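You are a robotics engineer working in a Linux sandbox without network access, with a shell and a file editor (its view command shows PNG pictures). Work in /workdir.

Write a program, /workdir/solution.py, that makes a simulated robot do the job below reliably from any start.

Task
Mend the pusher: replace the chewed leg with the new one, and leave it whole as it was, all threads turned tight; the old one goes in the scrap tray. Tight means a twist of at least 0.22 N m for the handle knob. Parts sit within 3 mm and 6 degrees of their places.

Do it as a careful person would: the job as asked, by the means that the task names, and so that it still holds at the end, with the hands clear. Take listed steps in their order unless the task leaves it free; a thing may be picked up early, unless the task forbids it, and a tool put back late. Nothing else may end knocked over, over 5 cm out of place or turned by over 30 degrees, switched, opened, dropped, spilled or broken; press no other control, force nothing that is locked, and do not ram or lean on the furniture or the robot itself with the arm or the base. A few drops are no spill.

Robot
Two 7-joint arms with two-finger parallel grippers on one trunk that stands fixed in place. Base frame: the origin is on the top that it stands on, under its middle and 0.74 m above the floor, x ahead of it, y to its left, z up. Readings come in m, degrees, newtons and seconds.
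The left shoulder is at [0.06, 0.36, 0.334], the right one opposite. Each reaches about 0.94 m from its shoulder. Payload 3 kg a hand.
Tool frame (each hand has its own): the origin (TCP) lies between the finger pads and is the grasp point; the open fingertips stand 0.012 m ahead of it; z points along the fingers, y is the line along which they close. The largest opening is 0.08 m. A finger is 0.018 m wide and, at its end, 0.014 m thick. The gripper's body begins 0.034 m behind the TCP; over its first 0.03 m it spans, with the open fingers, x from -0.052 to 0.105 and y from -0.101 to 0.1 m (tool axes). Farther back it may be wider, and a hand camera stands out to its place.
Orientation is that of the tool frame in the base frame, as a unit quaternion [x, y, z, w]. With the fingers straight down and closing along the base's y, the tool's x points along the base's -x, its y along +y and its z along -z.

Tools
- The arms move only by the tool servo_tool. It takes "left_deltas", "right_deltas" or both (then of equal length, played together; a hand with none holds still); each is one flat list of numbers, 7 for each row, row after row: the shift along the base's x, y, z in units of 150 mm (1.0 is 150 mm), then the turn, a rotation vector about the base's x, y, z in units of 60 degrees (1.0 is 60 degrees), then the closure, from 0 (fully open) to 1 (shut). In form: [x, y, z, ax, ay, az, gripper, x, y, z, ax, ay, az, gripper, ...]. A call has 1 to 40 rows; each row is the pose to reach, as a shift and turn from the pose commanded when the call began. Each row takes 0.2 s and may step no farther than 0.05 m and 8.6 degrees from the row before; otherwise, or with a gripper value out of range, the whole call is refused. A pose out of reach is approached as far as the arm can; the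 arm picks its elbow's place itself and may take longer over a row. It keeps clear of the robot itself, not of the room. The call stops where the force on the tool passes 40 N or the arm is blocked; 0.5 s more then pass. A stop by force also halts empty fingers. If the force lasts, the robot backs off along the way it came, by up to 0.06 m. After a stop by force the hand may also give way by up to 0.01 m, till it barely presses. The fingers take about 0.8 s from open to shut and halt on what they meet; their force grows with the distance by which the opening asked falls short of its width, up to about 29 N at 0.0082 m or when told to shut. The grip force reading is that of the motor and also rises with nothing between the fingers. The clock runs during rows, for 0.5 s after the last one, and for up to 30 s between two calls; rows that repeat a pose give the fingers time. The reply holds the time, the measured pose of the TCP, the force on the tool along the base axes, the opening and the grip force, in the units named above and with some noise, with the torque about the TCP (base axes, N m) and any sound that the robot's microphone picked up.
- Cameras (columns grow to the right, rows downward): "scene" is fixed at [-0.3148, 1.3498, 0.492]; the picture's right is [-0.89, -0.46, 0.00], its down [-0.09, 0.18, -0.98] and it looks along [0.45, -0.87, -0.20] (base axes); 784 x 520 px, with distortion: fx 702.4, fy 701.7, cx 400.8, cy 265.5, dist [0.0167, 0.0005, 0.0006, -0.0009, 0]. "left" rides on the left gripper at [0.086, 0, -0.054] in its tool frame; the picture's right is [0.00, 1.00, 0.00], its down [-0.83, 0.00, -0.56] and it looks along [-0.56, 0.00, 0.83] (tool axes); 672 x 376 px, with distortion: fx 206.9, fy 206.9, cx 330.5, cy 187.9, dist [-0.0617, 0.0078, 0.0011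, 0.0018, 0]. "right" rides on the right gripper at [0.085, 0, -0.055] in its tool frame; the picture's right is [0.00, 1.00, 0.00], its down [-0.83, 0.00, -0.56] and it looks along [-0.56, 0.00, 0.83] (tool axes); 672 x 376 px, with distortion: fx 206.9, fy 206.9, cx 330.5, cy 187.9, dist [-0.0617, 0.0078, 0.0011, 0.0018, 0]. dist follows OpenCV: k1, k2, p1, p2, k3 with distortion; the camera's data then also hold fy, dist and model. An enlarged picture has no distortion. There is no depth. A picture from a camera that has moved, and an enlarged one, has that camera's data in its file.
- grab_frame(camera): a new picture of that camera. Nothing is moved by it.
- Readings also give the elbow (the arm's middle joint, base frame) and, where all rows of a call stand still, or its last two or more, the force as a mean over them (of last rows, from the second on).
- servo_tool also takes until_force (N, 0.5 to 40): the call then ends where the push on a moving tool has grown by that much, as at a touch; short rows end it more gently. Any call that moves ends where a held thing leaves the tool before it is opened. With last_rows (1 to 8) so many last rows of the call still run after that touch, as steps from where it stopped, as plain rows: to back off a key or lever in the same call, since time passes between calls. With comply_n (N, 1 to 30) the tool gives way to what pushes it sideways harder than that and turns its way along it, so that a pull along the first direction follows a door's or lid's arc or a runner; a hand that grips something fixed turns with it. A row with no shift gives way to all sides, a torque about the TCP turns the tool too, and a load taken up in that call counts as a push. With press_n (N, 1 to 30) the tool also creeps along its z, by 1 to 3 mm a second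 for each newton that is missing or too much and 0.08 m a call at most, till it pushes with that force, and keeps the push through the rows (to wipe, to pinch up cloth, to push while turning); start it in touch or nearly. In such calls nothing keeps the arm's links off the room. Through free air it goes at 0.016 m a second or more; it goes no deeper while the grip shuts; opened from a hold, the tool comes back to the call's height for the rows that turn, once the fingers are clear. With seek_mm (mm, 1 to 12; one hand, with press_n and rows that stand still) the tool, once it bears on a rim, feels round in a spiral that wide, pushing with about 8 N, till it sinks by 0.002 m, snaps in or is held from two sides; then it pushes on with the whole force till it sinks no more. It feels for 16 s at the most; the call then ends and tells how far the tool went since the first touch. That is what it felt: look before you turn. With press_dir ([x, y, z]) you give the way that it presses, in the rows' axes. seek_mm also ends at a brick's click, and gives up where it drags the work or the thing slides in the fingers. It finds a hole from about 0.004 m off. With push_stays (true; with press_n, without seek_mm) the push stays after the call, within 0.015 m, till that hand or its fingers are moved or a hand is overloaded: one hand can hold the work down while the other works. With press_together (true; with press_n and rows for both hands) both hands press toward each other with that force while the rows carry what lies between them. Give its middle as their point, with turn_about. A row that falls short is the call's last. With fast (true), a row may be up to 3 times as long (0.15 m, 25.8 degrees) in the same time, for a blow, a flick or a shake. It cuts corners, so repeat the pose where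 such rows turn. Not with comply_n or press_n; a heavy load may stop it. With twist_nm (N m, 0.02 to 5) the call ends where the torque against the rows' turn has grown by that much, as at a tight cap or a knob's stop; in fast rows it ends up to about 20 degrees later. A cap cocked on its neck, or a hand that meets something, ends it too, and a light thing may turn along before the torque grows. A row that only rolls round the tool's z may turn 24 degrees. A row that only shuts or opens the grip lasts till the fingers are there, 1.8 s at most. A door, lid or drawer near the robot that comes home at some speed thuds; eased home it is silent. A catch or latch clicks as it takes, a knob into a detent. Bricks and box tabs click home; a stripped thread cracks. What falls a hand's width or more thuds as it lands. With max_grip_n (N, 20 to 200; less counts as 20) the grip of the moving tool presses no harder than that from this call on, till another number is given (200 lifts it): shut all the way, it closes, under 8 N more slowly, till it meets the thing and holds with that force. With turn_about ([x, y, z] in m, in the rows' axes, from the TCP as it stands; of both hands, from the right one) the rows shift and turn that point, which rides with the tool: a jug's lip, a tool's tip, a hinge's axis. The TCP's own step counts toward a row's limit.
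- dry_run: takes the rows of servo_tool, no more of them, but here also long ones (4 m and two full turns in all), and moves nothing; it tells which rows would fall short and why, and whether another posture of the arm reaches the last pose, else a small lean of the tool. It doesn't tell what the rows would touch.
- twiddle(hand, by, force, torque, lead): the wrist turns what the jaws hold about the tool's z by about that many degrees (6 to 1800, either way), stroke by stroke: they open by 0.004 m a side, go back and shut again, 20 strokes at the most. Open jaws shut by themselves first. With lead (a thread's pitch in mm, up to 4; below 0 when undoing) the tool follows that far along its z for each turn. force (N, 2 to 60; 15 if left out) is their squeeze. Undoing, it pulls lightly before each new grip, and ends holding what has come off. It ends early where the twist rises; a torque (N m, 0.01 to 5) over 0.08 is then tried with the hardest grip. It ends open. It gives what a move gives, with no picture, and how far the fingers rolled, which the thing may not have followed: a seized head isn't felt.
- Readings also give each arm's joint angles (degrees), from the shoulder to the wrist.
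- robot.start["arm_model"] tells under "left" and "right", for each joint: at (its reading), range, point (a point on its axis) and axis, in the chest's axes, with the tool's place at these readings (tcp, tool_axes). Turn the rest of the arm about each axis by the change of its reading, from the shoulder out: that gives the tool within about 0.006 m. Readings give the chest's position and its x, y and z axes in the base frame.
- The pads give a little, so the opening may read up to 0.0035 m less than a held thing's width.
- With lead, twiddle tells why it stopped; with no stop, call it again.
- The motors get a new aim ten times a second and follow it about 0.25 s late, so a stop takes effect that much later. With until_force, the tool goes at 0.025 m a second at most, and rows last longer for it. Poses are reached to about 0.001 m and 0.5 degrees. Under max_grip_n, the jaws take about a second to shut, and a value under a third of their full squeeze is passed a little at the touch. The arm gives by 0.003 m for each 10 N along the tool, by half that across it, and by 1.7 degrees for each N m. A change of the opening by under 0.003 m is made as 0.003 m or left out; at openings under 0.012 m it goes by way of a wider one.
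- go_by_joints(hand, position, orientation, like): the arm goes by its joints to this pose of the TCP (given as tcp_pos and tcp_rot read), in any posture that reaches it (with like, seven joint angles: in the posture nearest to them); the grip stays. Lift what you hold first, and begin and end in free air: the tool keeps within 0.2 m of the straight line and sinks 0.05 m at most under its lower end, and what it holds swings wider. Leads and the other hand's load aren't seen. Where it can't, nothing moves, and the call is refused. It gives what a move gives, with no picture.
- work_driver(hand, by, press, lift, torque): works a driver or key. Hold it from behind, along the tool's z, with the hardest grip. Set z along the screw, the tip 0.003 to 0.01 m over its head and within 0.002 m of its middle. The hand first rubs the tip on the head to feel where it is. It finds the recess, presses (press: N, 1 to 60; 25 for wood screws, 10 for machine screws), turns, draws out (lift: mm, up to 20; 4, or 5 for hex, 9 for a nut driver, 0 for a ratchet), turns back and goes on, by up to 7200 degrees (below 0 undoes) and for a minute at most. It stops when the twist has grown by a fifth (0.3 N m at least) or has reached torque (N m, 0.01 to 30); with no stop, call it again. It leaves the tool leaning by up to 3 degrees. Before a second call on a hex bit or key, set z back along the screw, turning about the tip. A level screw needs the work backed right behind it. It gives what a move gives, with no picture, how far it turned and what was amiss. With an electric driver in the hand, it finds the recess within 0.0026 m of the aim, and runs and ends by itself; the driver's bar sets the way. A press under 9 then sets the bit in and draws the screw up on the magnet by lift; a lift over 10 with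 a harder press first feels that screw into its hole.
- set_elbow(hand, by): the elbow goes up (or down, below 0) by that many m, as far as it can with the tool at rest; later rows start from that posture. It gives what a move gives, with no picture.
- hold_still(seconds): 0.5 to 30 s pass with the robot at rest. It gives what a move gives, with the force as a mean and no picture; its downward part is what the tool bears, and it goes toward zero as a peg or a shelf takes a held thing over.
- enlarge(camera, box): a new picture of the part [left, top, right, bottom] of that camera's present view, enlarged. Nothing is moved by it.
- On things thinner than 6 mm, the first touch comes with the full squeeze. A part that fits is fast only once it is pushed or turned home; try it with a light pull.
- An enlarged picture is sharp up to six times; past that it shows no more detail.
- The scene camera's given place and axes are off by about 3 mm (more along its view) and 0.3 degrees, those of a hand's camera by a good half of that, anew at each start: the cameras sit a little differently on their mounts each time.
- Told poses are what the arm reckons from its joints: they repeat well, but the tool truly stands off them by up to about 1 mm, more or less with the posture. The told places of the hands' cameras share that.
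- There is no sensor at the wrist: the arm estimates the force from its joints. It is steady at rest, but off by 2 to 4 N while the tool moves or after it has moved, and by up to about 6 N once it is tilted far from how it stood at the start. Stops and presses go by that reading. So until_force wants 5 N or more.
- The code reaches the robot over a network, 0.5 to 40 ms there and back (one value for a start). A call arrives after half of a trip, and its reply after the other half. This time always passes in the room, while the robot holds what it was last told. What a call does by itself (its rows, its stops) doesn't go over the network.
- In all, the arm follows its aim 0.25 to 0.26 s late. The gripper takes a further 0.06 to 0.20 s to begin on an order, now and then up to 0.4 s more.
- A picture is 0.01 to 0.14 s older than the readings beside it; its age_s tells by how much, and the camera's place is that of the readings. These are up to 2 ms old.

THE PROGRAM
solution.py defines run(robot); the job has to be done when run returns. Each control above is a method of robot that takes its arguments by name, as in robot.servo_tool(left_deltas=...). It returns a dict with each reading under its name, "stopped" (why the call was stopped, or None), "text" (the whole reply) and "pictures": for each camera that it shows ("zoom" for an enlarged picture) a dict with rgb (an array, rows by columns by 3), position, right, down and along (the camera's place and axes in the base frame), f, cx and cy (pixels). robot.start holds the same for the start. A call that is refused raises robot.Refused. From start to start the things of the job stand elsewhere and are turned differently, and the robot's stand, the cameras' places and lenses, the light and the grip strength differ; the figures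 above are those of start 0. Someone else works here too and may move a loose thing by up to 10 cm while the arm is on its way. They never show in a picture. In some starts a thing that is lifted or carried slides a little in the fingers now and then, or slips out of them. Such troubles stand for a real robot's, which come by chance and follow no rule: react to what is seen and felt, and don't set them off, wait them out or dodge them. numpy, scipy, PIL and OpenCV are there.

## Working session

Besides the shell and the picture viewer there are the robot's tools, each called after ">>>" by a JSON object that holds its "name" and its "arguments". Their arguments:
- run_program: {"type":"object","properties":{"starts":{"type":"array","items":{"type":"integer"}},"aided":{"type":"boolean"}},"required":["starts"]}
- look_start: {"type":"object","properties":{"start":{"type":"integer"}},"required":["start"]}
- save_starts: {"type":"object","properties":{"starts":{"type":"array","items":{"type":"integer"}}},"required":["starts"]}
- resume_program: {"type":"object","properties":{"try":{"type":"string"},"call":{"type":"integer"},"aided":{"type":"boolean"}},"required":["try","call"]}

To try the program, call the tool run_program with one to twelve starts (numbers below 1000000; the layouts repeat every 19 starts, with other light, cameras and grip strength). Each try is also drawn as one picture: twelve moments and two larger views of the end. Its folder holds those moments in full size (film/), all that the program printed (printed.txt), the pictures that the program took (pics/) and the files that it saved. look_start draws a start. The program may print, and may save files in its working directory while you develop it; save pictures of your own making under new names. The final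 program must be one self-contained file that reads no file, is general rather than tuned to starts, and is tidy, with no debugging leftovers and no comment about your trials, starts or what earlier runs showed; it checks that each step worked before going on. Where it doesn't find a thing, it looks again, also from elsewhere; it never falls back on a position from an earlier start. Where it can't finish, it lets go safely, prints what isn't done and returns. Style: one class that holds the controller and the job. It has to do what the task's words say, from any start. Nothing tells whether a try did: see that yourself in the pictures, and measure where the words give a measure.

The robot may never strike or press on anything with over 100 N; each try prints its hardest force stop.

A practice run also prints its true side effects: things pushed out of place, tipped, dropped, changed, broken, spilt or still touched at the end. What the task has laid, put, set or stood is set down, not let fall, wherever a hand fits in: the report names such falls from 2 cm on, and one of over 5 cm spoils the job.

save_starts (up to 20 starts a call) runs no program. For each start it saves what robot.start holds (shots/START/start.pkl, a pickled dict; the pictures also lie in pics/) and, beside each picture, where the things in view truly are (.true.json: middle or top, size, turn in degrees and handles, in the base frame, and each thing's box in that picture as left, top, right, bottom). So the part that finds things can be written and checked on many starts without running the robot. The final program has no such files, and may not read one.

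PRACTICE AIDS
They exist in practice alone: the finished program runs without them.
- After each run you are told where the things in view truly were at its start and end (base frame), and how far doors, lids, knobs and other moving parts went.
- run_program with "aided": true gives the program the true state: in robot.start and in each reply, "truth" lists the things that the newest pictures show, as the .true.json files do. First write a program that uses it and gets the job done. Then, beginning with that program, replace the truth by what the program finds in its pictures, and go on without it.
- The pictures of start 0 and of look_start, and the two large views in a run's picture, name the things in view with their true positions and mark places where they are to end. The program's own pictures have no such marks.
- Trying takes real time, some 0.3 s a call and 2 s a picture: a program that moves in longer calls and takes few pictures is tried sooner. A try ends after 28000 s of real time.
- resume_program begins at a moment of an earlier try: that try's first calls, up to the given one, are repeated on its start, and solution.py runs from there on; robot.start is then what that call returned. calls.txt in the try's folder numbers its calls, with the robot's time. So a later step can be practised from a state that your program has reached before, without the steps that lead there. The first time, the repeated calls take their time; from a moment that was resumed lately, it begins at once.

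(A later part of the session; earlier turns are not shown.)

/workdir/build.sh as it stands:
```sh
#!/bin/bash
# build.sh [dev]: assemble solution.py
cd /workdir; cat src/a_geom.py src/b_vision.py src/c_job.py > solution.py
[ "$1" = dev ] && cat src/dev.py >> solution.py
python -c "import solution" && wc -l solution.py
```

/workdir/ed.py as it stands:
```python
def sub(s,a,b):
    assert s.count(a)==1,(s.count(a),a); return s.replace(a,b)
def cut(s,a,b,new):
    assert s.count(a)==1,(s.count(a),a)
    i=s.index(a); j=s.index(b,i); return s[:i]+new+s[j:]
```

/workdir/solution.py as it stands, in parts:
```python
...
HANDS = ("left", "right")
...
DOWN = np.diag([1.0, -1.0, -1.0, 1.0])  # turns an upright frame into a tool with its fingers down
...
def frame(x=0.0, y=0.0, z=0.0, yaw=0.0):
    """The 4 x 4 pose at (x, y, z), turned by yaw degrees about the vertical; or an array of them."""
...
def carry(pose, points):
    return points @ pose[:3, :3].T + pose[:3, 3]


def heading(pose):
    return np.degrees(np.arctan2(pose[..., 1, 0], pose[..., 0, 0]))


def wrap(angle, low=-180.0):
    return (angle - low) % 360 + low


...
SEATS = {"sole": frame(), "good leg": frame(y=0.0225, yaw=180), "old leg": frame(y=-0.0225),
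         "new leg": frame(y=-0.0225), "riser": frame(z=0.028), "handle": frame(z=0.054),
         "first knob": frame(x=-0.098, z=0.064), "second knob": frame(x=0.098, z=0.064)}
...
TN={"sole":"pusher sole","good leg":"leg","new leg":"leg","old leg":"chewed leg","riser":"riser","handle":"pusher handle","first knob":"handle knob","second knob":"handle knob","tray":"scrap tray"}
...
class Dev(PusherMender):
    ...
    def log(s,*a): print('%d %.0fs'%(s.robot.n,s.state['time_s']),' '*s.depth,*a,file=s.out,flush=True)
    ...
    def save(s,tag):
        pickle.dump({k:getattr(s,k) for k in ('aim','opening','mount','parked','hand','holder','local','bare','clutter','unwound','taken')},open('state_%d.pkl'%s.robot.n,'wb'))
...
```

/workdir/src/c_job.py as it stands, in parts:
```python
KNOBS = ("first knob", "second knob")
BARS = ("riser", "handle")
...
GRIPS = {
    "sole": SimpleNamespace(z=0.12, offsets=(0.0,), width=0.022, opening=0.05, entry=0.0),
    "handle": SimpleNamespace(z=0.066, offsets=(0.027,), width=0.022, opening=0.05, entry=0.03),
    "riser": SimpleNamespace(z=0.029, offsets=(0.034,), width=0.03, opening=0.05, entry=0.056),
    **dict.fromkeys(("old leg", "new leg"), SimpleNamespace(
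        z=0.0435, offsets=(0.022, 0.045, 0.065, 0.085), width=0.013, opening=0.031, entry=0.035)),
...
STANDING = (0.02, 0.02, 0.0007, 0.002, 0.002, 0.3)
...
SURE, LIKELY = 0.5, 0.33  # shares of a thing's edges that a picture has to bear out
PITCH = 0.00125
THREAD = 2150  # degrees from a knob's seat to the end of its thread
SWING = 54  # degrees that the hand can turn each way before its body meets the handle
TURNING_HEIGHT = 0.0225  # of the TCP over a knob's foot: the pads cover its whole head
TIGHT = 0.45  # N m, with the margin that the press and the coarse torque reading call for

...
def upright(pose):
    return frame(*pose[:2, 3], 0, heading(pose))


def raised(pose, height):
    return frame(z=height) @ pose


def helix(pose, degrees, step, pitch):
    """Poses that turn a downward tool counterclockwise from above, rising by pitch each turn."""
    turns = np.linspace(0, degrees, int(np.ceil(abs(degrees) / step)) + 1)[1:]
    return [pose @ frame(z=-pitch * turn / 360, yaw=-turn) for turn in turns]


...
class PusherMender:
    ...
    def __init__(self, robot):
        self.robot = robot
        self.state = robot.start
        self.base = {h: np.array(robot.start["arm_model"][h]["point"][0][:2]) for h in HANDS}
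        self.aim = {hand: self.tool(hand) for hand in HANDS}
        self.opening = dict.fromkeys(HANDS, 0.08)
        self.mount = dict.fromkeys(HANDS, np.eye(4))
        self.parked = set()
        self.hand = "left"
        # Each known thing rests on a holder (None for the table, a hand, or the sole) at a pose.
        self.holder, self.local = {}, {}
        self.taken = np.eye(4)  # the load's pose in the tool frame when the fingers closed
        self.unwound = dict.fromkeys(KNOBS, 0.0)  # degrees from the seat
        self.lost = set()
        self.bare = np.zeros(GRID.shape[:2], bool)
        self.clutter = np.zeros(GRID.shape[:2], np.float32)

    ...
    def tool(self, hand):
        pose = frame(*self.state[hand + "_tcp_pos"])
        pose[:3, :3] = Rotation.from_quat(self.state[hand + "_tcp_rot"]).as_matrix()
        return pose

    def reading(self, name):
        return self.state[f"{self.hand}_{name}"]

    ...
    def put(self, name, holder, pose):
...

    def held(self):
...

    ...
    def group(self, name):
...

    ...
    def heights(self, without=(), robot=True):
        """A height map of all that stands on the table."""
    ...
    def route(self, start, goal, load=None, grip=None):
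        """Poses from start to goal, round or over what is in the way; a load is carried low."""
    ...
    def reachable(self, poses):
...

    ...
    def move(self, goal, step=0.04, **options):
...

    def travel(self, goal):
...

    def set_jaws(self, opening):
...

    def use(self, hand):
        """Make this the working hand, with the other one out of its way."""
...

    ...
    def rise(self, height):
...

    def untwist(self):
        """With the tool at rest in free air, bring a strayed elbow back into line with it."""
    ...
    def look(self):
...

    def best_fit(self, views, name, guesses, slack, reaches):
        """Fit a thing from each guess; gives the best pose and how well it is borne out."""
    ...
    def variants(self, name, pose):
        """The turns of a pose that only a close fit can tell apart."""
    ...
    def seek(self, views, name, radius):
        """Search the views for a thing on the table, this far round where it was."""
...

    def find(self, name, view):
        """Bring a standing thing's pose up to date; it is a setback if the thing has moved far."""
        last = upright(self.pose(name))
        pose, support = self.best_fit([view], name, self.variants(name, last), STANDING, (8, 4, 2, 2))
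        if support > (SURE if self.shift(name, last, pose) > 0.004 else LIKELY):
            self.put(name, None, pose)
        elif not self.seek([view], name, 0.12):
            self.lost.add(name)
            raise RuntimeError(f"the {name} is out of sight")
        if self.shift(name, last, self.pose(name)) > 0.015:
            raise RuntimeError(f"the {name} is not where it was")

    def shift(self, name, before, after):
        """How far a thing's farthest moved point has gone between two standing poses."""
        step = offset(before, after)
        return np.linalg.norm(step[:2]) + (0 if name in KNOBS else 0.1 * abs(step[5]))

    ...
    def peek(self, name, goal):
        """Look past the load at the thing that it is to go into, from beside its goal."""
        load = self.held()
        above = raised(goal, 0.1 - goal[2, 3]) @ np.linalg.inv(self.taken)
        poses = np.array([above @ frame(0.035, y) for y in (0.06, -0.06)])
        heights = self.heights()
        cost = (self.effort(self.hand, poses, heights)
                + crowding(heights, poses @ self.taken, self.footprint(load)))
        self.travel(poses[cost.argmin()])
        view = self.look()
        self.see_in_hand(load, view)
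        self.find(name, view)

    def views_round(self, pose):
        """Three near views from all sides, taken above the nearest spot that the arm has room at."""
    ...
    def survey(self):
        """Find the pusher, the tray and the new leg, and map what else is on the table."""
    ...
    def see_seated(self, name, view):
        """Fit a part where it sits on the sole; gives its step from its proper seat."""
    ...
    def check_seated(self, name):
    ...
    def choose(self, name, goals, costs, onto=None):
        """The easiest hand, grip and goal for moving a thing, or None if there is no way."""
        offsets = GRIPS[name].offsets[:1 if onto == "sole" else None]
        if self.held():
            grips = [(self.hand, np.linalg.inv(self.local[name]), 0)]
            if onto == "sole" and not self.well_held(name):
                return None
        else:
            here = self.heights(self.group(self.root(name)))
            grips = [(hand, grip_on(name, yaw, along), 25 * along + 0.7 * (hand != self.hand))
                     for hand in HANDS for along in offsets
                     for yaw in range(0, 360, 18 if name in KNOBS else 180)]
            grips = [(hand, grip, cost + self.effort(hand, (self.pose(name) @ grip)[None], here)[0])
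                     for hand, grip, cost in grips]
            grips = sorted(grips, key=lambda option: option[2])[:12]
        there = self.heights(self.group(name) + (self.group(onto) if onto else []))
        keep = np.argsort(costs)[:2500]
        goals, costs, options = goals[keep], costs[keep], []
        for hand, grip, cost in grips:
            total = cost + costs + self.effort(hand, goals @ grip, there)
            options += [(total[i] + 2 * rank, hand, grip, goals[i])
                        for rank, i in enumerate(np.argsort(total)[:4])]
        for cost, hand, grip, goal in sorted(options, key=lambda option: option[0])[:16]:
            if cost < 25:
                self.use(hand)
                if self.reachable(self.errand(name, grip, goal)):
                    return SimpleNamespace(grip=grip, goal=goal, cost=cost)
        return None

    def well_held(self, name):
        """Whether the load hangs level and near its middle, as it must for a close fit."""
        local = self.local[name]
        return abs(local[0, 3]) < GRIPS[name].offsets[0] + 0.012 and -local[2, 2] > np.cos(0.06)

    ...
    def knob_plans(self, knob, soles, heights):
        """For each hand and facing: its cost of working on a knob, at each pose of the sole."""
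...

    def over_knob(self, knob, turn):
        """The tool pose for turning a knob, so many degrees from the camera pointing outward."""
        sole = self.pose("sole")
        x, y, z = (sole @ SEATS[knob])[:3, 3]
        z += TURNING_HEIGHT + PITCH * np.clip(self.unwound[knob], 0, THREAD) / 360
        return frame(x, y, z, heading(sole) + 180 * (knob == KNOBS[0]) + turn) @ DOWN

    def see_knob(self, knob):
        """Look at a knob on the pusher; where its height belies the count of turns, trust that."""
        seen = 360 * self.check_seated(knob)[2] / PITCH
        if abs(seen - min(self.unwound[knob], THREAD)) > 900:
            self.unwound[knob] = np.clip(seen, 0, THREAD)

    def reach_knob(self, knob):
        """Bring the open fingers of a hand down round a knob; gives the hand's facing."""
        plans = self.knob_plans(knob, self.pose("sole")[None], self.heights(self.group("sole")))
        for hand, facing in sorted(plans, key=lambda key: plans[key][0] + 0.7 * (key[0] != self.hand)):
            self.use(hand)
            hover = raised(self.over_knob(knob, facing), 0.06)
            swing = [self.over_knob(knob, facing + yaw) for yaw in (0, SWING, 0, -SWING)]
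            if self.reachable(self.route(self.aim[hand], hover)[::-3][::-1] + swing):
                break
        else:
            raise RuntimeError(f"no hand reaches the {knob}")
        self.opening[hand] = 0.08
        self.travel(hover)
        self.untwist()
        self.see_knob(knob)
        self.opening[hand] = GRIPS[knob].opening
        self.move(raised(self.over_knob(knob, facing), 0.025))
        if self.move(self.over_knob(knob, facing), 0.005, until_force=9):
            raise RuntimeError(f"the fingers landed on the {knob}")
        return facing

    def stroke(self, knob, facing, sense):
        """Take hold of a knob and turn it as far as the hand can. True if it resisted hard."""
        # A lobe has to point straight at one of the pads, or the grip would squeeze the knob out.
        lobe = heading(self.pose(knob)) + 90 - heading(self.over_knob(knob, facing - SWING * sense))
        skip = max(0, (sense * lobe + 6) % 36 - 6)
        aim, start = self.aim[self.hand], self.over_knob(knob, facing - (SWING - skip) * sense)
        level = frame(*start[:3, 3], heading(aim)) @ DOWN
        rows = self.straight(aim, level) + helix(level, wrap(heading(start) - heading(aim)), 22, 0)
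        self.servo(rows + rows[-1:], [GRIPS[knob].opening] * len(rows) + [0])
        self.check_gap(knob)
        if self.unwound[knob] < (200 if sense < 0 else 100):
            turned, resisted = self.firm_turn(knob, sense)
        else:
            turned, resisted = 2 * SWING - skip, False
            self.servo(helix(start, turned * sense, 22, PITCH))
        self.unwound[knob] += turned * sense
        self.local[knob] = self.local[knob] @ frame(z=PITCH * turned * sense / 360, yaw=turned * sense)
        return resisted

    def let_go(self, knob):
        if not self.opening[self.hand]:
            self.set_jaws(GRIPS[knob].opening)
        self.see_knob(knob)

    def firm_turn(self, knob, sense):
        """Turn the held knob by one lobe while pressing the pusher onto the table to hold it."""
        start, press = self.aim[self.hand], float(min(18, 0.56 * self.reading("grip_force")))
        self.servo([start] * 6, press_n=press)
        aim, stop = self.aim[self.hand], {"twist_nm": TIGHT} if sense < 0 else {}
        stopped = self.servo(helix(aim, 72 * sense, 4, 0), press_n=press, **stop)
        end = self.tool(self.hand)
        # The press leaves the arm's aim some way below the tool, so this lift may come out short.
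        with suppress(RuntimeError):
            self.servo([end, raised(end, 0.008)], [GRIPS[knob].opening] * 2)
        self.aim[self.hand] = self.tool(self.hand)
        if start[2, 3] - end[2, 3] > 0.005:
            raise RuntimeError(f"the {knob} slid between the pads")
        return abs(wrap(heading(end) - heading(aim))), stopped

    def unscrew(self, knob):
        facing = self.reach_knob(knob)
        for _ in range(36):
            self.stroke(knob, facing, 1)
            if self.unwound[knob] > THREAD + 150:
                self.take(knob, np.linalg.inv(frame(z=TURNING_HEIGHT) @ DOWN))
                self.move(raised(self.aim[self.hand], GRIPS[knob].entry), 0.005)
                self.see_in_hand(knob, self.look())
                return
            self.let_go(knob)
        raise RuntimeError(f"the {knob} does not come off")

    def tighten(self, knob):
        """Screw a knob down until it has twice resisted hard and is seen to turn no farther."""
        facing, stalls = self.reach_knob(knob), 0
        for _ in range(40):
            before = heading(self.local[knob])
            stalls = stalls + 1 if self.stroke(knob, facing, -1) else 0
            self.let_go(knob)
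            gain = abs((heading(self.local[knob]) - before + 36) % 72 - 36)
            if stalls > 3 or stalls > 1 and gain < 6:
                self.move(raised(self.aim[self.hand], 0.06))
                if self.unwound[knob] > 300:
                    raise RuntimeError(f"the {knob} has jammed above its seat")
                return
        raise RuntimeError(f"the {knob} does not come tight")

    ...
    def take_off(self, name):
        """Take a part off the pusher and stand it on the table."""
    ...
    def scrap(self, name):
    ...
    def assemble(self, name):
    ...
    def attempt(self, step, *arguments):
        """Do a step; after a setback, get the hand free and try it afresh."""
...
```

```bash
cd /workdir
python - <<'E'
from ed import *
s=open('src/c_job.py').read()
s=sub(s,"TIGHT = 0.45  # N m, with the margin that the press and the coarse torque reading call for","TIGHT = 0.45  # N m, with the margin that the coarse torque reading calls for")
s=sub(s,"""        self.unwound = dict.fromkeys(KNOBS, 0.0)  # degrees from the seat
""","""        self.unwound = dict.fromkeys(KNOBS, 0.0)  # degrees from the seat
        self.axis = np.zeros(2)  # where the hand turns a knob
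""")
s=cut(s,"    def find(self, name, view):","    def shift(",'''    def find(self, name, view, leeway=0.015):
        """Bring a standing thing's pose up to date; it is a setback if the thing has moved far."""
        last = upright(self.pose(name))
        pose, support = self.best_fit([view], name, self.variants(name, last), STANDING, (8, 4, 2, 2))
        if support > (SURE if self.shift(name, last, pose) > 0.004 else LIKELY):
            self.put(name, None, pose)
        elif not self.seek([view], name, 0.12):
            self.lost.add(name)
            raise RuntimeError(f"the {name} is out of sight")
        if self.shift(name, last, self.pose(name)) > leeway:
            raise RuntimeError(f"the {name} is not where it was")

''')
s=sub(s,'''        view = self.look()
        self.find("sole", view)
        return self.see_seated(name, view)''','''        view = self.look()
        self.find("sole", view, leeway=1.0)
        return self.see_seated(name, view)''')
s=cut(s,"    def over_knob(self, knob, turn):","    def stroke(",'''    def over_knob(self, knob, turn):
        """The tool pose for turning a knob, so many degrees from the camera pointing outward."""
        z = SEATS[knob][2, 3] + TURNING_HEIGHT + PITCH * np.clip(self.unwound[knob], 0, THREAD) / 360
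        return frame(*self.axis, z, heading(self.pose("sole")) + 180 * (knob == KNOBS[0]) + turn) @ DOWN

    def stud(self, knob):
        return (self.pose("sole") @ SEATS[knob])[:2, 3]

    def see_knob(self, knob, leeway):
        """Look at a knob on the pusher; where its height belies the count of turns, trust that."""
        seen = 360 * self.check_seated(knob)[2] / PITCH
        if np.linalg.norm(self.stud(knob) - self.axis) > leeway:
            raise RuntimeError("the pusher has shifted")
        if abs(seen - min(self.unwound[knob], THREAD)) > 900:
            self.unwound[knob] = np.clip(seen, 0, THREAD)

    def reach_knob(self, knob):
        """Bring the open fingers of a hand down round a knob; gives the hand's facing."""
        self.axis = self.stud(knob)
        plans = self.knob_plans(knob, self.pose("sole")[None], self.heights(self.group("sole")))
        for hand, facing in sorted(plans, key=lambda key: plans[key][0] + self.reluctance(key[0])):
            self.use(hand)
            hover = raised(self.over_knob(knob, facing), 0.06)
            swing = [self.over_knob(knob, facing + yaw) for yaw in (0, SWING, 0, -SWING)]
            if self.reachable(self.route(self.aim[hand], hover)[::-3][::-1] + swing):
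                break
        else:
            raise RuntimeError(f"no hand reaches the {knob}")
        self.opening[hand] = 0.08
        self.travel(hover)
        self.untwist()
        self.see_knob(knob, 0.015)
        self.axis = self.stud(knob)
        self.opening[hand] = GRIPS[knob].opening
        self.move(raised(self.over_knob(knob, facing), 0.025))
        if self.move(self.over_knob(knob, facing), 0.005, until_force=9):
            raise RuntimeError(f"the fingers landed on the {knob}")
        return facing

''')
s=cut(s,"    def let_go(self, knob):","    def unscrew(",'''    def let_go(self, knob):
        if not self.opening[self.hand]:
            self.set_jaws(GRIPS[knob].opening)
        self.see_knob(knob, 0.007)

    def firm_turn(self, knob, sense):
        """Turn the held knob by one lobe while pressing the pusher onto the table to hold it.

        The press slants toward the pusher's middle, so that the far end grips the table too.
        """
        start, inward = self.aim[self.hand], self.pose("sole")[:2, 3] - self.stud(knob)
        press = {"press_n": float(min(18, 0.56 * self.reading("grip_force"))),
                 "press_dir": [*(0.27 * inward / np.linalg.norm(inward)).tolist(), -0.96]}
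        self.servo([start] * 6, **press)
        aim, stop = self.aim[self.hand], {"twist_nm": TIGHT} if sense < 0 else {}
        stopped = self.servo(helix(aim, 72 * sense, 4, 0), **press, **stop)
        end = self.tool(self.hand)
        # The press leaves the arm's aim some way below the tool, so this lift may come out short.
        with suppress(RuntimeError):
            self.servo([end, raised(end, 0.008)], [GRIPS[knob].opening] * 2)
        self.aim[self.hand] = self.tool(self.hand)
        if start[2, 3] - end[2, 3] > 0.005:
            raise RuntimeError(f"the {knob} slid between the pads")
        return abs(wrap(heading(end) - heading(aim))), stopped

''')
s=sub(s,"until it has twice resisted hard","until it has three times resisted hard")
s=sub(s,"if stalls > 3 or stalls > 1 and gain < 6:","if stalls > 4 or stalls > 2 and gain < 7:")
s=sub(s,"25 * along + 0.7 * (hand != self.hand))","25 * along + self.reluctance(hand))")
s=sub(s,'''    def well_held(self, name):''','''    def reluctance(self, hand):
        """The cost of changing hands, and of a hand's setbacks in the present step."""
        return 0.7 * (hand != self.hand) + 3 * max(self.setbacks.count(hand) - 1, 0)

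    def well_held(self, name):''')
s=sub(s,"        self.lost = set()\n","        self.lost = set()\n        self.setbacks = []  # the hands that met them, in the present step\n")
open('src/c_job.py','w').write(s)
E
cat > tmp/e12.py <<'E'

class Exp(Dev):
    row=None
    def servo(s,poses,openings=None,**o):
        if s.row is not None and s.held() and len(poses)>3 and not o:
            name=s.held(); k=min(s.row,len(poses)-1) if s.row>=0 else max(0,len(poses)+s.row); s.row=None
            s.dropz=(poses[k]@s.local[name])[2,3]; s.dropd=np.linalg.norm((poses[k]@s.local[name])[:2,3]-(s.pose('sole')@SEATS[name])[:2,3]); s.dropk=k
            s.put(name,None,upright(poses[k]@s.local[name]))
            n=min(len(poses),k+3); Dev.servo(s,poses[:n],[0]*max(k-1,0)+[GRIPS[name].width+0.006]*(n-max(k-1,0)))
            raise ZeroDivisionError
        return Dev.servo(s,poses,openings,**o)
    def drop(s,name,row,step):
        s.want=row
        try: step()
        except ZeroDivisionError:
            s.opening[s.hand]=0.08; s.rise(0.2); s.untwist(); s.views_round(s.pose(name))
            for p in s.shots[-3:]: p['drop']=name
            T=[t for t in s.robot.truth if t['name']==TN[name]]
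            t=min(T,key=lambda t:np.linalg.norm(t['centre'][:2]-s.pose(name)[:2,3])) if T else None
            print(name,'call',s.robot.n,'row',s.dropk,'z %.0f d %.0f ->'%(s.dropz*1000,s.dropd*1000),t and (np.round(1000*carry(np.linalg.inv(s.pose('sole')),np.array(t['centre']))),'yaw %.0f'%wrap(t['yaw']-heading(s.pose('sole'))),t.get('tilt')),flush=True)
            if t: s.put(name,None,frame(*t['centre'][:2],0,t['yaw']))
    def set_down(s,name,goal,onto=None):
        s.row,s.want=s.want,None; Dev.set_down(s,name,goal,onto)
    def peek(s,name,goal):
        Dev.peek(s,name,goal)
    def insert(s,name,goal):
        s.row,s.want=s.want,None; Dev.insert(s,name,goal)
    def mend(s):
        s.want=None; s.survey(); rng=np.random.default_rng(int(abs(s.pose('sole')[0,3])*1e6))
        for hand in (s.hand, HANDS[s.hand == "left"]):
            s.use(hand); s.attempt(s.calibrate)
        for k in KNOBS: s.drop(k,int(rng.integers(1,6)),lambda:s.take_off(k))
        m=rng.integers(3)
        if m==0: s.drop('handle',int(rng.integers(1,6)),lambda:s.take_off('handle'))
        else: s.take_off('handle')
        if m==1: s.drop('riser',int(rng.integers(1,6)),lambda:s.take_off('riser'))
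        else: s.take_off('riser')
        s.drop('old leg',int(rng.integers(1,6)),lambda:s.scrap('old leg'))
        s.drop('new leg',-int(rng.integers(1,5)),lambda:s.assemble('new leg'))
        for b in BARS[::1]:
            if (b=='handle')!=(m==0) or m==2: s.drop(b,-int(rng.integers(1,5)),lambda:s.assemble(b))
def run(robot):
    m=Exp(robot)
    try: m.mend()
    except Exception: m.log(traceback.format_exc()); print('FAILED',traceback.format_exc()[-80:])
    m.save('end'); pickle.dump(m.shots,open('log.pkl','wb'))
E
./build.sh dev && cat tmp/e12.py >> solution.py && python -c "import solution"
```

```text
1376 solution.py
```

>>> {"name": "run_program", "arguments": {"starts": [2,5,6,8,10,11,12,13,16,17], "aided": true}}

```text
start 2: the program ran to its end; ended at 556 s after 392 calls; force stops 0; side effects: none; picture: runs/034_start2/film.png
truly, at the start (base frame, m): pusher sole middle [0.226, 0.037, 0.039], turned -34.0 degrees; leg middle [0.219, -0.221, 0.022], turned -13.0 degrees; leg middle [0.236, 0.052, 0.022], turned 146.0 degrees; pusher handle middle [0.226, 0.037, 0.092], turned -34.0 degrees; handle knob middle [0.146, 0.092, 0.076], turned -34.0 degrees; handle knob middle [0.308, -0.018, 0.076], turned -34.0 degrees; chewed leg middle [0.216, 0.023, 0.022], turned -34.0 degrees; scrap top [0.405, -0.17, 0.004], turned -90.0 degrees; pusher leaflet middle [0.571, 0.06, 0.133], turned -89.0 degrees; scrap tray middle [0.405, -0.17, 0.015], turned -90.0 degrees; clamp knob middle [0.4, 0.402, 0.013], turned -70.0 degrees; clamp knob middle [0.4, 0.477, 0.013], turned -90.0 degrees; feather middle [0.308, 0.418, 0.008], turned -90.0 degrees; feather middle [0.309, 0.466, 0.008], turned -93.0 degrees; spacer middle [0.395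, 0.545, 0.014], turned -90.0 degrees; feather middle [0.225, 0.417, 0.008], turned -88.0 degrees
truly, at the end (base frame, m): pusher sole middle [0.228, 0.039, 0.039], turned -30.0 degrees; leg middle [0.209, 0.004, 0.022], turned -27.0 degrees; leg middle [0.237, 0.055, 0.022], turned 150.0 degrees; riser middle [0.376, 0.041, 0.013], turned -42.0 degrees; pusher handle middle [0.265, 0.085, 0.038], turned -37.0 degrees; handle knob middle [0.256, 0.144, 0.013], turned -117.0 degrees; handle knob middle [0.42, 0.192, 0.016], turned -63.0 degrees; chewed leg middle [0.205, -0.03, 0.012], turned -27.0 degrees; scrap top [0.401, -0.172, 0.004], turned -88.0 degrees; pusher leaflet middle [0.571, 0.06, 0.133], turned -89.0 degrees; scrap tray middle [0.401, -0.172, 0.015], turned -88.0 degrees; feather middle [0.308, 0.418, 0.008], turned -90.0 degrees; clamp knob middle [0.4, 0.402, 0.013], turned -70.0 degrees; feather middle [0.225, 0.417, 0.008], turned -88.0 degrees; feather middle [0.308, 0.605, 0.008], turned -88.0 degrees; feather middle [0.226, 0.607, 0.008], turned -93.0 degrees
first knob call 152 row 5 z 65 d 110 -> (array([-32.,  99.,  15.]), 'yaw -83', 0)
second knob call 265 row 1 z 93 d 42 -> (array([-28., 102.,  13.]), 'yaw -85', 0)
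old leg call 319 row 2 z 82 d 43 -> (array([ 16., -63.,  12.]), 'yaw 2', 90)
new leg call 344 row 9 z 39 d 0 -> (array([  2., -38.,  22.]), 'yaw 3', 52)
riser call 370 row 15 z 53 d 119 -> (array([142.,  79.,  30.]), 'yaw -10', 10)
handle call 392 row 5 z 99 d 69 -> (array([ 9., 60., 38.]), 'yaw -7', 0)

start 5: the program ran to its end; ended at 548 s after 390 calls; force stops 0; side effects: none; picture: runs/034_start5/film.png
truly, at the start (base frame, m): pusher sole middle [0.317, 0.103, 0.039], turned -161.0 degrees; leg middle [0.171, -0.181, 0.022], turned -176.0 degrees; riser middle [0.317, 0.103, 0.041], turned -161.0 degrees; pusher handle middle [0.317, 0.103, 0.092], turned -161.0 degrees; handle knob middle [0.409, 0.135, 0.076], turned -161.0 degrees; handle knob middle [0.224, 0.071, 0.076], turned -161.0 degrees; chewed leg middle [0.311, 0.12, 0.022], turned -161.0 degrees; scrap top [0.455, -0.17, 0.004], turned -90.0 degrees; clamp knob middle [0.45, 0.402, 0.013], turned -70.0 degrees; pusher leaflet middle [0.614, 0.093, 0.133], turned -89.0 degrees; clamp knob middle [0.45, 0.477, 0.013], turned -90.0 degrees; spacer middle [0.445, 0.545, 0.014], turned -90.0 degrees; feather middle [0.358, 0.418, 0.008], turned -90.0 degrees; scrap tray middle [0.455, -0.17, 0.015], turned -90.0 degrees; spacer middle [0.445, 0.605, 0.014], turned -90.0 degrees
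truly, at the end (base frame, m): pusher sole middle [0.318, 0.101, 0.039], turned -157.0 degrees; leg middle [0.304, 0.05, 0.022], turned -156.0 degrees; leg middle [0.325, 0.086, 0.022], turned 24.0 degrees; riser middle [0.338, 0.001, 0.013], turned -160.0 degrees; pusher handle middle [0.331, 0.01, 0.042], turned -157.0 degrees; handle knob middle [0.444, 0.104, 0.015], turned 63.0 degrees; handle knob middle [0.321, -0.048, 0.014], turned -152.0 degrees; chewed leg middle [0.287, 0.142, 0.012], turned -159.0 degrees; scrap top [0.455, -0.17, 0.004], turned -90.0 degrees; scrap tray middle [0.455, -0.17, 0.015], turned -90.0 degrees; pusher leaflet middle [0.614, 0.093, 0.133], turned -89.0 degrees; feather middle [0.276, 0.607, 0.008], turned -93.0 degrees; feather middle [0.275, 0.417, 0.008], turned -88.0 degrees; feather middle [0.358, 0.418, 0.008], turned -90.0 degrees; feather middle [0.358, 0.605, 0.008], turned -88.0 degrees; clamp knob middle [0.45, 0.402, 0.013], turned -70.0 degrees
first knob call 150 row 3 z 94 d 76 -> (array([-94.,  52.,  13.]), 'yaw -106', 0)
second knob call 265 row 5 z 8 d 112 -> (array([ 47., 105.,  16.]), 'yaw -102', 63)
old leg call 320 row 1 z 85 d 12 -> (array([ 12., -49.,  12.]), 'yaw -3', 90)
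new leg call 344 row 11 z 93 d 45 -> (array([ 0., 18., 22.]), 'yaw 179', 0)
riser call 368 row 5 z 58 d 92 -> (array([ 21., 100.,  13.]), 'yaw -3', 0)
handle call 390 row 12 z 100 d 70 -> (array([24., 90., 42.]), 'yaw -1', 55)

start 6: the program ran to its end; ended at 494 s after 342 calls; force stops 1, the hardest at 40 N; side effects: none; picture: runs/034_start6/film.png
truly, at the start (base frame, m): pusher sole middle [0.425, 0.211, 0.039], turned -120.0 degrees; leg middle [0.307, -0.243, 0.022], turned -87.0 degrees; leg middle [0.44, 0.203, 0.022], turned 60.0 degrees; riser middle [0.425, 0.211, 0.041], turned -120.0 degrees; pusher handle middle [0.425, 0.211, 0.092], turned -120.0 degrees; handle knob middle [0.473, 0.296, 0.076], turned -120.0 degrees; handle knob middle [0.376, 0.126, 0.076], turned -120.0 degrees; chewed leg middle [0.41, 0.22, 0.022], turned -120.0 degrees; scrap top [0.455, -0.12, 0.004], turned -90.0 degrees; pusher leaflet middle [0.624, 0.095, 0.133], turned -89.0 degrees; clamp knob middle [0.45, 0.452, 0.013], turned -70.0 degrees; clamp knob middle [0.45, 0.527, 0.013], turned -90.0 degrees; feather middle [0.358, 0.468, 0.008], turned -90.0 degrees; feather middle [0.359, 0.516, 0.008], turned -93.0 degrees; scrap tray middle [0.455, -0.12, 0.015], turned -90.0 degrees; spacer middle [0.445, 0.595, 0.014], turned -90.0 degrees
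truly, at the end (base frame, m): pusher sole middle [0.426, 0.211, 0.039], turned -116.0 degrees; leg middle [0.363, 0.22, 0.012], turned -110.0 degrees; leg middle [0.441, 0.203, 0.022], turned 64.0 degrees; riser middle [0.22, 0.139, 0.013], turned -101.0 degrees; pusher handle middle [0.313, 0.207, 0.038], turned -109.0 degrees; handle knob middle [0.489, 0.344, 0.013], turned -175.0 degrees; handle knob middle [0.367, 0.04, 0.013], turned 132.0 degrees; chewed leg middle [0.41, 0.219, 0.022], turned -116.0 degrees; scrap top [0.455, -0.12, 0.004], turned -90.0 degrees; clamp knob middle [0.45, 0.452, 0.013], turned -70.0 degrees; pusher leaflet middle [0.624, 0.095, 0.133], turned -89.0 degrees; feather middle [0.358, 0.468, 0.008], turned -90.0 degrees; feather middle [0.275, 0.467, 0.008], turned -88.0 degrees; feather middle [0.359, 0.516, 0.008], turned -93.0 degrees; clamp knob middle [0.45, 0.527, 0.013], turned -90.0 degrees; feather middle [0.275, 0.515, 0.008], turned -91.0 degrees
first knob call 150 row 1 z 83 d 48 -> (array([-149.,   -7.,   14.]), 'yaw -57', 180)
second knob call 266 row 5 z 15 d 107 -> (array([181.,  24.,  14.]), 'yaw -112', 0)
handle call 289 row 5 z 17 d 112 -> (array([ 53., -75.,  37.]), 'yaw -1', 0)
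old leg call 328 row 1 z 85 d 16 -> (array([  1., -17.,  22.]), 'yaw 0', 0)
FAILED e readings are from after the stop); the commanded pose is now the measured one

start 8: the program ran to its end; ended at 510 s after 355 calls; force stops 0; side effects: none; picture: runs/034_start8/film.png
truly, at the start (base frame, m): pusher sole middle [0.336, 0.096, 0.039], turned -52.0 degrees; leg middle [0.275, -0.233, 0.022], turned -96.0 degrees; leg middle [0.35, 0.107, 0.022], turned 128.0 degrees; riser middle [0.336, 0.096, 0.041], turned -52.0 degrees; pusher handle middle [0.336, 0.096, 0.092], turned -52.0 degrees; handle knob middle [0.275, 0.172, 0.076], turned -52.0 degrees; handle knob middle [0.397, 0.019, 0.076], turned -52.0 degrees; chewed leg middle [0.322, 0.085, 0.022], turned -52.0 degrees; scrap top [0.405, -0.22, 0.004], turned -90.0 degrees; pusher leaflet middle [0.566, 0.002, 0.133], turned -88.0 degrees; clamp knob middle [0.4, 0.352, 0.013], turned -70.0 degrees; clamp knob middle [0.4, 0.427, 0.013], turned -90.0 degrees; scrap tray middle [0.405, -0.22, 0.015], turned -90.0 degrees; feather middle [0.308, 0.368, 0.008], turned -90.0 degrees; spacer middle [0.395, 0.495, 0.014], turned -90.0 degrees; feather middle [0.309, 0.416, 0.008], turned -93.0 degrees
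truly, at the end (base frame, m): pusher sole middle [0.337, 0.097, 0.039], turned -48.0 degrees; leg middle [0.281, 0.022, 0.038], turned -46.0 degrees; leg middle [0.35, 0.109, 0.022], turned 132.0 degrees; riser middle [0.239, 0.06, 0.013], turned -48.0 degrees; pusher handle middle [0.35, 0.169, 0.038], turned -52.0 degrees; handle knob middle [0.279, 0.321, 0.013], turned 160.0 degrees; handle knob middle [0.396, -0.043, 0.013], turned 161.0 degrees; chewed leg middle [0.318, 0.059, 0.022], turned -42.0 degrees; scrap top [0.405, -0.22, 0.004], turned -90.0 degrees; pusher leaflet middle [0.566, 0.002, 0.133], turned -88.0 degrees; scrap tray middle [0.405, -0.22, 0.015], turned -90.0 degrees; feather middle [0.225, 0.367, 0.008], turned -88.0 degrees; feather middle [0.308, 0.368, 0.008], turned -90.0 degrees; clamp knob middle [0.4, 0.352, 0.013], turned -70.0 degrees; feather middle [0.226, 0.415, 0.008], turned -91.0 degrees; feather middle [0.309, 0.416, 0.008], turned -93.0 degrees
first knob call 152 row 2 z 88 d 66 -> (array([-209.,   98.,   14.]), 'yaw -150', 180)
second knob call 265 row 5 z 56 d 79 -> (array([130., -56.,  14.]), 'yaw -144', 0)
handle call 287 row 4 z 51 d 115 -> (array([-46.,  58.,  38.]), 'yaw -3', 0)
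old leg call 325 row 1 z 44 d 52 -> (array([ 16., -39.,  23.]), 'yaw 7', 0)
new leg call 349 row 11 z 51 d 16 -> (array([-0., 18., 23.]), 'yaw -179', 0)
FAILED imeError(f"the {name} is out of sight")
RuntimeError: the riser is out of sight

start 10: the program ran to its end; ended at 214 s after 140 calls; force stops 1, the hardest at 40 N; side effects: none; picture: runs/034_start10/film.png
truly, at the start (base frame, m): pusher sole middle [0.227, 0.073, 0.039], turned -117.0 degrees; leg middle [0.193, -0.094, 0.022], turned 173.0 degrees; leg middle [0.243, 0.065, 0.022], turned 63.0 degrees; riser middle [0.227, 0.073, 0.041], turned -117.0 degrees; pusher handle middle [0.227, 0.073, 0.092], turned -117.0 degrees; handle knob middle [0.272, 0.16, 0.076], turned -117.0 degrees; handle knob middle [0.182, -0.015, 0.076], turned -117.0 degrees; chewed leg middle [0.212, 0.081, 0.022], turned -117.0 degrees; scrap top [0.301, -0.27, 0.004], turned -166.0 degrees; pusher leaflet middle [0.562, 0.125, 0.133], turned -94.0 degrees; scrap tray middle [0.301, -0.27, 0.015], turned -166.0 degrees; clamp knob middle [0.45, 0.402, 0.013], turned -70.0 degrees; clamp knob middle [0.45, 0.477, 0.013], turned -90.0 degrees; feather middle [0.358, 0.418, 0.008], turned -90.0 degrees; feather middle [0.359, 0.466, 0.008], turned -93.0 degrees
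truly, at the end (base frame, m): pusher sole middle [0.23, 0.072, 0.039], turned -115.0 degrees; leg middle [0.193, -0.094, 0.022], turned 173.0 degrees; leg middle [0.246, 0.064, 0.022], turned 64.0 degrees; riser middle [0.23, 0.072, 0.041], turned -115.0 degrees; pusher handle middle [0.23, 0.072, 0.092], turned -115.0 degrees; handle knob middle [0.368, 0.154, 0.018], turned 108.0 degrees; handle knob middle [0.188, -0.017, 0.076], turned -115.0 degrees; chewed leg middle [0.214, 0.079, 0.022], turned -115.0 degrees; scrap top [0.301, -0.27, 0.004], turned -166.0 degrees; pusher leaflet middle [0.562, 0.125, 0.133], turned -94.0 degrees; feather middle [0.358, 0.418, 0.008], turned -90.0 degrees; clamp knob middle [0.45, 0.402, 0.013], turned -70.0 degrees; feather middle [0.275, 0.417, 0.008], turned -88.0 degrees; feather middle [0.359, 0.466, 0.008], turned -93.0 degrees; feather middle [0.276, 0.465, 0.008], turned -91.0 degrees; clamp knob middle [0.45, 0.477, 0.013], turned -90.0 degrees
FAILED e readings are from after the stop); the commanded pose is now the measured one

start 11: the program ran to its end; ended at 530 s after 360 calls; force stops 0; side effects: pb leg worn is still touched; picture: runs/034_start11/film.png
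truly, at the start (base frame, m): pusher sole middle [0.217, 0.07, 0.039], turned -164.0 degrees; leg middle [0.23, -0.182, 0.022], turned -37.0 degrees; leg middle [0.222, 0.053, 0.022], turned 16.0 degrees; riser middle [0.217, 0.07, 0.041], turned -164.0 degrees; pusher handle middle [0.217, 0.07, 0.092], turned -164.0 degrees; handle knob middle [0.311, 0.096, 0.076], turned -164.0 degrees; handle knob middle [0.122, 0.043, 0.076], turned -164.0 degrees; chewed leg middle [0.213, 0.087, 0.022], turned -164.0 degrees; scrap top [0.405, -0.17, 0.004], turned -90.0 degrees; clamp knob middle [0.4, 0.402, 0.013], turned -70.0 degrees; clamp knob middle [0.4, 0.477, 0.013], turned -90.0 degrees; pusher leaflet middle [0.568, 0.023, 0.133], turned -92.0 degrees; spacer middle [0.395, 0.545, 0.014], turned -90.0 degrees; feather middle [0.308, 0.418, 0.008], turned -90.0 degrees; feather middle [0.309, 0.466, 0.008], turned -93.0 degrees; spacer middle [0.395, 0.605, 0.014], turned -90.0 degrees
truly, at the end (base frame, m): pusher sole middle [0.217, 0.07, 0.039], turned -161.0 degrees; leg middle [0.216, 0.113, 0.012], turned -160.0 degrees; leg middle [0.223, 0.054, 0.022], turned 19.0 degrees; riser middle [0.282, -0.005, 0.013], turned -159.0 degrees; pusher handle middle [0.238, 0.168, 0.038], turned -164.0 degrees; handle knob middle [0.313, -0.057, 0.016], turned -1.0 degrees; handle knob middle [0.285, -0.105, 0.013], turned -143.0 degrees; chewed leg middle [0.259, 0.029, 0.012], turned -160.0 degrees; scrap top [0.405, -0.17, 0.004], turned -90.0 degrees; scrap tray middle [0.405, -0.17, 0.015], turned -90.0 degrees; pusher leaflet middle [0.568, 0.023, 0.133], turned -92.0 degrees; feather middle [0.225, 0.417, 0.008], turned -88.0 degrees; feather middle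 [0.308, 0.605, 0.008], turned -88.0 degrees; feather middle [0.226, 0.607, 0.008], turned -93.0 degrees; feather middle [0.308, 0.418, 0.008], turned -90.0 degrees; feather board leaflet middle [0.594, 0.77, 0.133], turned -90.0 degrees
first knob call 151 row 2 z 88 d 58 -> (array([-53., 145.,  16.]), 'yaw 162', 90)
second knob call 267 row 4 z 146 d 85 -> (array([-50., 152.,  16.]), 'yaw 160', 90)
handle call 289 row 5 z 17 d 115 -> (array([-51., -73.,  38.]), 'yaw -1', 0)
old leg call 327 row 4 z 63 d 87 -> (array([-34.,  32.,  65.]), 'yaw 1', 0)
new leg call 352 row 33 z 68 d 0 -> (array([-13., -40.,  12.]), 'yaw 1', 90)
FAILED he fingers landed on the {name}")
RuntimeError: the fingers landed on the riser

start 12: the program ran to its end; ended at 379 s after 255 calls; force stops 0; side effects: pb knob is still touched; picture: runs/034_start12/film.png
truly, at the start (base frame, m): pusher sole middle [0.253, 0.115, 0.039], turned -150.0 degrees; leg middle [0.283, -0.266, 0.022], turned 170.0 degrees; leg middle [0.262, 0.1, 0.022], turned 30.0 degrees; riser middle [0.253, 0.115, 0.041], turned -150.0 degrees; pusher handle middle [0.253, 0.115, 0.092], turned -150.0 degrees; handle knob middle [0.337, 0.164, 0.076], turned -150.0 degrees; handle knob middle [0.168, 0.066, 0.076], turned -150.0 degrees; chewed leg middle [0.244, 0.131, 0.022], turned -150.0 degrees; scrap top [0.271, -0.133, 0.004], turned 4.0 degrees; pusher leaflet middle [0.545, -0.018, 0.133], turned -89.0 degrees; clamp knob middle [0.4, 0.427, 0.013], turned -90.0 degrees; spacer middle [0.395, 0.495, 0.014], turned -90.0 degrees; spacer middle [0.395, 0.555, 0.014], turned -90.0 degrees; clamp knob middle [0.4, 0.352, 0.013], turned -70.0 degrees; feather middle [0.308, 0.461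, 0.008], turned -89.0 degrees; feather middle [0.309, 0.509, 0.008], turned -92.0 degrees
truly, at the end (base frame, m): pusher sole middle [0.252, 0.115, 0.039], turned -147.0 degrees; leg middle [0.283, -0.266, 0.022], turned 170.0 degrees; leg middle [0.262, 0.1, 0.022], turned 33.0 degrees; riser middle [0.251, 0.115, 0.041], turned -147.0 degrees; pusher handle middle [0.252, 0.114, 0.092], turned -147.0 degrees; handle knob middle [0.328, 0.068, 0.013], turned 61.0 degrees; handle knob middle [0.252, -0.001, 0.013], turned 128.0 degrees; chewed leg middle [0.242, 0.13, 0.022], turned -147.0 degrees; scrap top [0.271, -0.133, 0.004], turned 4.0 degrees; scrap tray middle [0.271, -0.133, 0.015], turned 4.0 degrees; pusher leaflet middle [0.545, -0.018, 0.133], turned -89.0 degrees; feather middle [0.225, 0.367, 0.008], turned -88.0 degrees; feather middle [0.308, 0.368, 0.008], turned -90.0 degrees; clamp knob middle [0.4, 0.352, 0.013], turned -70.0 degrees; feather middle [0.226, 0.415, 0.008], turned -91.0 degrees; feather middle [0.309, 0.416, 0.008], turned -93.0 degrees
first knob call 152 row 2 z 91 d 55 -> (array([-40.,  78.,  12.]), 'yaw -151', 180)
FAILED opped: {self.state['stopped']}")
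RuntimeError: the right hand was stopped: None

start 13: the program ran to its end; ended at 560 s after 386 calls; force stops 0; side effects: none; picture: runs/034_start13/film.png
truly, at the start (base frame, m): pusher sole middle [0.363, 0.052, 0.039], turned -132.0 degrees; leg middle [0.129, -0.098, 0.022], turned 168.0 degrees; leg middle [0.377, 0.04, 0.022], turned 48.0 degrees; riser middle [0.363, 0.052, 0.041], turned -132.0 degrees; pusher handle middle [0.363, 0.052, 0.092], turned -132.0 degrees; handle knob middle [0.429, 0.124, 0.076], turned -132.0 degrees; handle knob middle [0.297, -0.022, 0.076], turned -132.0 degrees; chewed leg middle [0.35, 0.063, 0.022], turned -132.0 degrees; scrap top [0.32, -0.352, 0.004], turned 94.0 degrees; pusher leaflet middle [0.58, 0.022, 0.133], turned -90.0 degrees; scrap tray middle [0.32, -0.352, 0.015], turned 94.0 degrees; clamp knob middle [0.4, 0.352, 0.013], turned -70.0 degrees; clamp knob middle [0.4, 0.427, 0.013], turned -90.0 degrees
truly, at the end (base frame, m): pusher sole middle [0.365, 0.049, 0.039], turned -130.0 degrees; leg middle [0.279, 0.093, 0.04], turned -114.0 degrees; leg middle [0.378, 0.038, 0.022], turned 50.0 degrees; riser middle [0.311, 0.097, 0.013], turned -134.0 degrees; pusher handle middle [0.433, 0.142, 0.043], turned -128.0 degrees; handle knob middle [0.424, 0.226, 0.013], turned 144.0 degrees; handle knob middle [0.355, -0.132, 0.016], turned -136.0 degrees; chewed leg middle [0.34, 0.025, 0.041], turned -47.0 degrees; scrap top [0.32, -0.352, 0.004], turned 94.0 degrees; pusher leaflet middle [0.58, 0.022, 0.133], turned -90.0 degrees; clamp knob middle [0.398, 0.36, 0.013], turned -55.0 degrees; feather middle [0.308, 0.368, 0.008], turned -90.0 degrees; feather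 middle [0.225, 0.367, 0.008], turned -88.0 degrees; clamp knob middle [0.4, 0.427, 0.013], turned -90.0 degrees; feather middle [0.309, 0.416, 0.008], turned -93.0 degrees; feather middle [0.226, 0.415, 0.008], turned -91.0 degrees
first knob call 164 row 5 z 16 d 128 -> (array([-173.,  -58.,   14.]), 'yaw -87', 0)
second knob call 277 row 1 z 88 d 42 -> (array([146., 106.,  18.]), 'yaw -7', 90)
riser call 318 row 3 z 51 d 77 -> (array([ -4., -71.,  13.]), 'yaw -5', 0)
old leg call 342 row 3 z 80 d 75 -> (array([ 35., -11.,  48.]), 'yaw 72', 90)
new leg call 364 row 11 z 51 d 17 -> (array([ 22., -46.,  47.]), 'yaw 6', 81)
handle call 386 row 10 z 93 d 75 -> (array([-115.,   -6.,   43.]), 'yaw 1', 63)

start 16: the program ran to its end; ended at 102 s after 59 calls; force stops 0; side effects: none; picture: runs/034_start16/film.png
truly, at the start (base frame, m): pusher sole middle [0.361, 0.12, 0.039], turned -96.0 degrees; leg middle [0.288, -0.356, 0.022], turned 55.0 degrees; leg middle [0.378, 0.118, 0.022], turned 84.0 degrees; riser middle [0.361, 0.12, 0.041], turned -96.0 degrees; pusher handle middle [0.361, 0.12, 0.092], turned -96.0 degrees; handle knob middle [0.37, 0.216, 0.076], turned -96.0 degrees; handle knob middle [0.351, 0.021, 0.076], turned -96.0 degrees; chewed leg middle [0.343, 0.122, 0.022], turned -96.0 degrees; pusher leaflet middle [0.559, -0.104, 0.133], turned -89.0 degrees; clamp knob middle [0.45, 0.377, 0.013], turned -90.0 degrees; spacer middle [0.445, 0.445, 0.014], turned -90.0 degrees; clamp knob middle [0.45, 0.302, 0.013], turned -70.0 degrees; spacer middle [0.445, 0.505, 0.014], turned -90.0 degrees; feather middle [0.359, 0.366, 0.008], turned -93.0 degrees; feather middle [0.358, 0.411, 0.008], turned -89.0 degrees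; feather middle [0.358, 0.318, 0.008], turned -90.0 degrees
truly, at the end (base frame, m): pusher sole middle [0.361, 0.121, 0.039], turned -95.0 degrees; leg middle [0.378, 0.119, 0.022], turned 85.0 degrees; riser middle [0.361, 0.121, 0.041], turned -95.0 degrees; pusher handle middle [0.361, 0.121, 0.092], turned -95.0 degrees; handle knob middle [0.369, 0.219, 0.077], turned 156.0 degrees; handle knob middle [0.352, 0.022, 0.076], turned -95.0 degrees; chewed leg middle [0.343, 0.122, 0.022], turned -95.0 degrees; feather middle [0.358, 0.318, 0.008], turned -90.0 degrees; clamp knob middle [0.45, 0.302, 0.013], turned -70.0 degrees; feather middle [0.275, 0.317, 0.008], turned -88.0 degrees; feather middle [0.359, 0.366, 0.008], turned -93.0 degrees; feather middle [0.275, 0.365, 0.008], turned -91.0 degrees; clamp knob middle [0.45, 0.377, 0.013], turned -90.0 degrees; feather middle [0.358, 0.411, 0.008], turned -89.0 degrees; feather middle [0.275, 0.41, 0.008], turned -87.0 degrees; spacer middle [0.445, 0.445, 0.014], turned -90.0 degrees
FAILED timeError(f"the {name} is out of sight")
RuntimeError: the sole is out of sight

start 17: the program ran to its end; ended at 536 s after 375 calls; force stops 0; side effects: none; picture: runs/034_start17/film.png
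truly, at the start (base frame, m): pusher sole middle [0.238, 0.134, 0.039], turned -156.0 degrees; leg middle [0.33, -0.374, 0.022], turned -137.0 degrees; leg middle [0.245, 0.118, 0.022], turned 24.0 degrees; riser middle [0.238, 0.134, 0.041], turned -156.0 degrees; pusher handle middle [0.238, 0.134, 0.092], turned -156.0 degrees; handle knob middle [0.327, 0.173, 0.076], turned -156.0 degrees; handle knob middle [0.147, 0.095, 0.076], turned -156.0 degrees; chewed leg middle [0.231, 0.151, 0.022], turned -156.0 degrees; scrap top [0.321, -0.128, 0.004], turned -19.0 degrees; pusher leaflet middle [0.595, -0.046, 0.133], turned -87.0 degrees; spacer middle [0.445, 0.505, 0.014], turned -90.0 degrees; spacer middle [0.445, 0.445, 0.014], turned -90.0 degrees; clamp knob middle [0.45, 0.377, 0.013], turned -90.0 degrees; feather middle [0.359, 0.459, 0.008], turned -92.0 degrees; feather middle [0.358, 0.505, 0.008], turned -88.0 degrees; feather middle [0.358, 0.411, 0.008], turned -89.0 degrees
truly, at the end (base frame, m): pusher sole middle [0.233, 0.14, 0.039], turned -150.0 degrees; leg middle [0.41, -0.057, 0.017], turned -32.0 degrees; leg middle [0.242, 0.124, 0.022], turned 30.0 degrees; riser middle [0.352, 0.06, 0.036], turned -140.0 degrees; pusher handle middle [0.326, 0.064, 0.013], turned -140.0 degrees; handle knob middle [0.677, 0.263, 0.016], turned 146.0 degrees; handle knob middle [0.205, 0.07, 0.014], turned -95.0 degrees; chewed leg middle [0.224, 0.156, 0.022], turned -150.0 degrees; scrap top [0.321, -0.128, 0.004], turned -19.0 degrees; feather middle [0.275, 0.317, 0.008], turned -88.0 degrees; feather middle [0.358, 0.318, 0.008], turned -90.0 degrees; clamp knob middle [0.45, 0.302, 0.013], turned -70.0 degrees; feather middle [0.275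, 0.365, 0.008], turned -91.0 degrees; feather middle [0.359, 0.366, 0.008], turned -93.0 degrees; scrap tray middle [0.321, -0.128, 0.015], turned -19.0 degrees; feather middle [0.275, 0.41, 0.008], turned -87.0 degrees
first knob call 152 row 3 z 74 d 64 -> (array([97., -1., 76.]), 'yaw -0', 0)
second knob call 265 row 2 z 78 d 73 -> (array([55., 86., 14.]), 'yaw 81', 0)
handle call 287 row 4 z 43 d 101 -> (array([-49., 104.,  13.]), 'yaw 13', 93)
old leg call 326 row 1 z 85 d 11 -> (array([ -1., -18.,  22.]), 'yaw -1', 0)
new leg call 350 row 14 z 15 d 283 -> (array([-52., 260.,  17.]), 'yaw 117', 41)
riser call 375 row 6 z 92 d 74 -> (array([-62., 130.,  36.]), 'yaw 9', 3)
```

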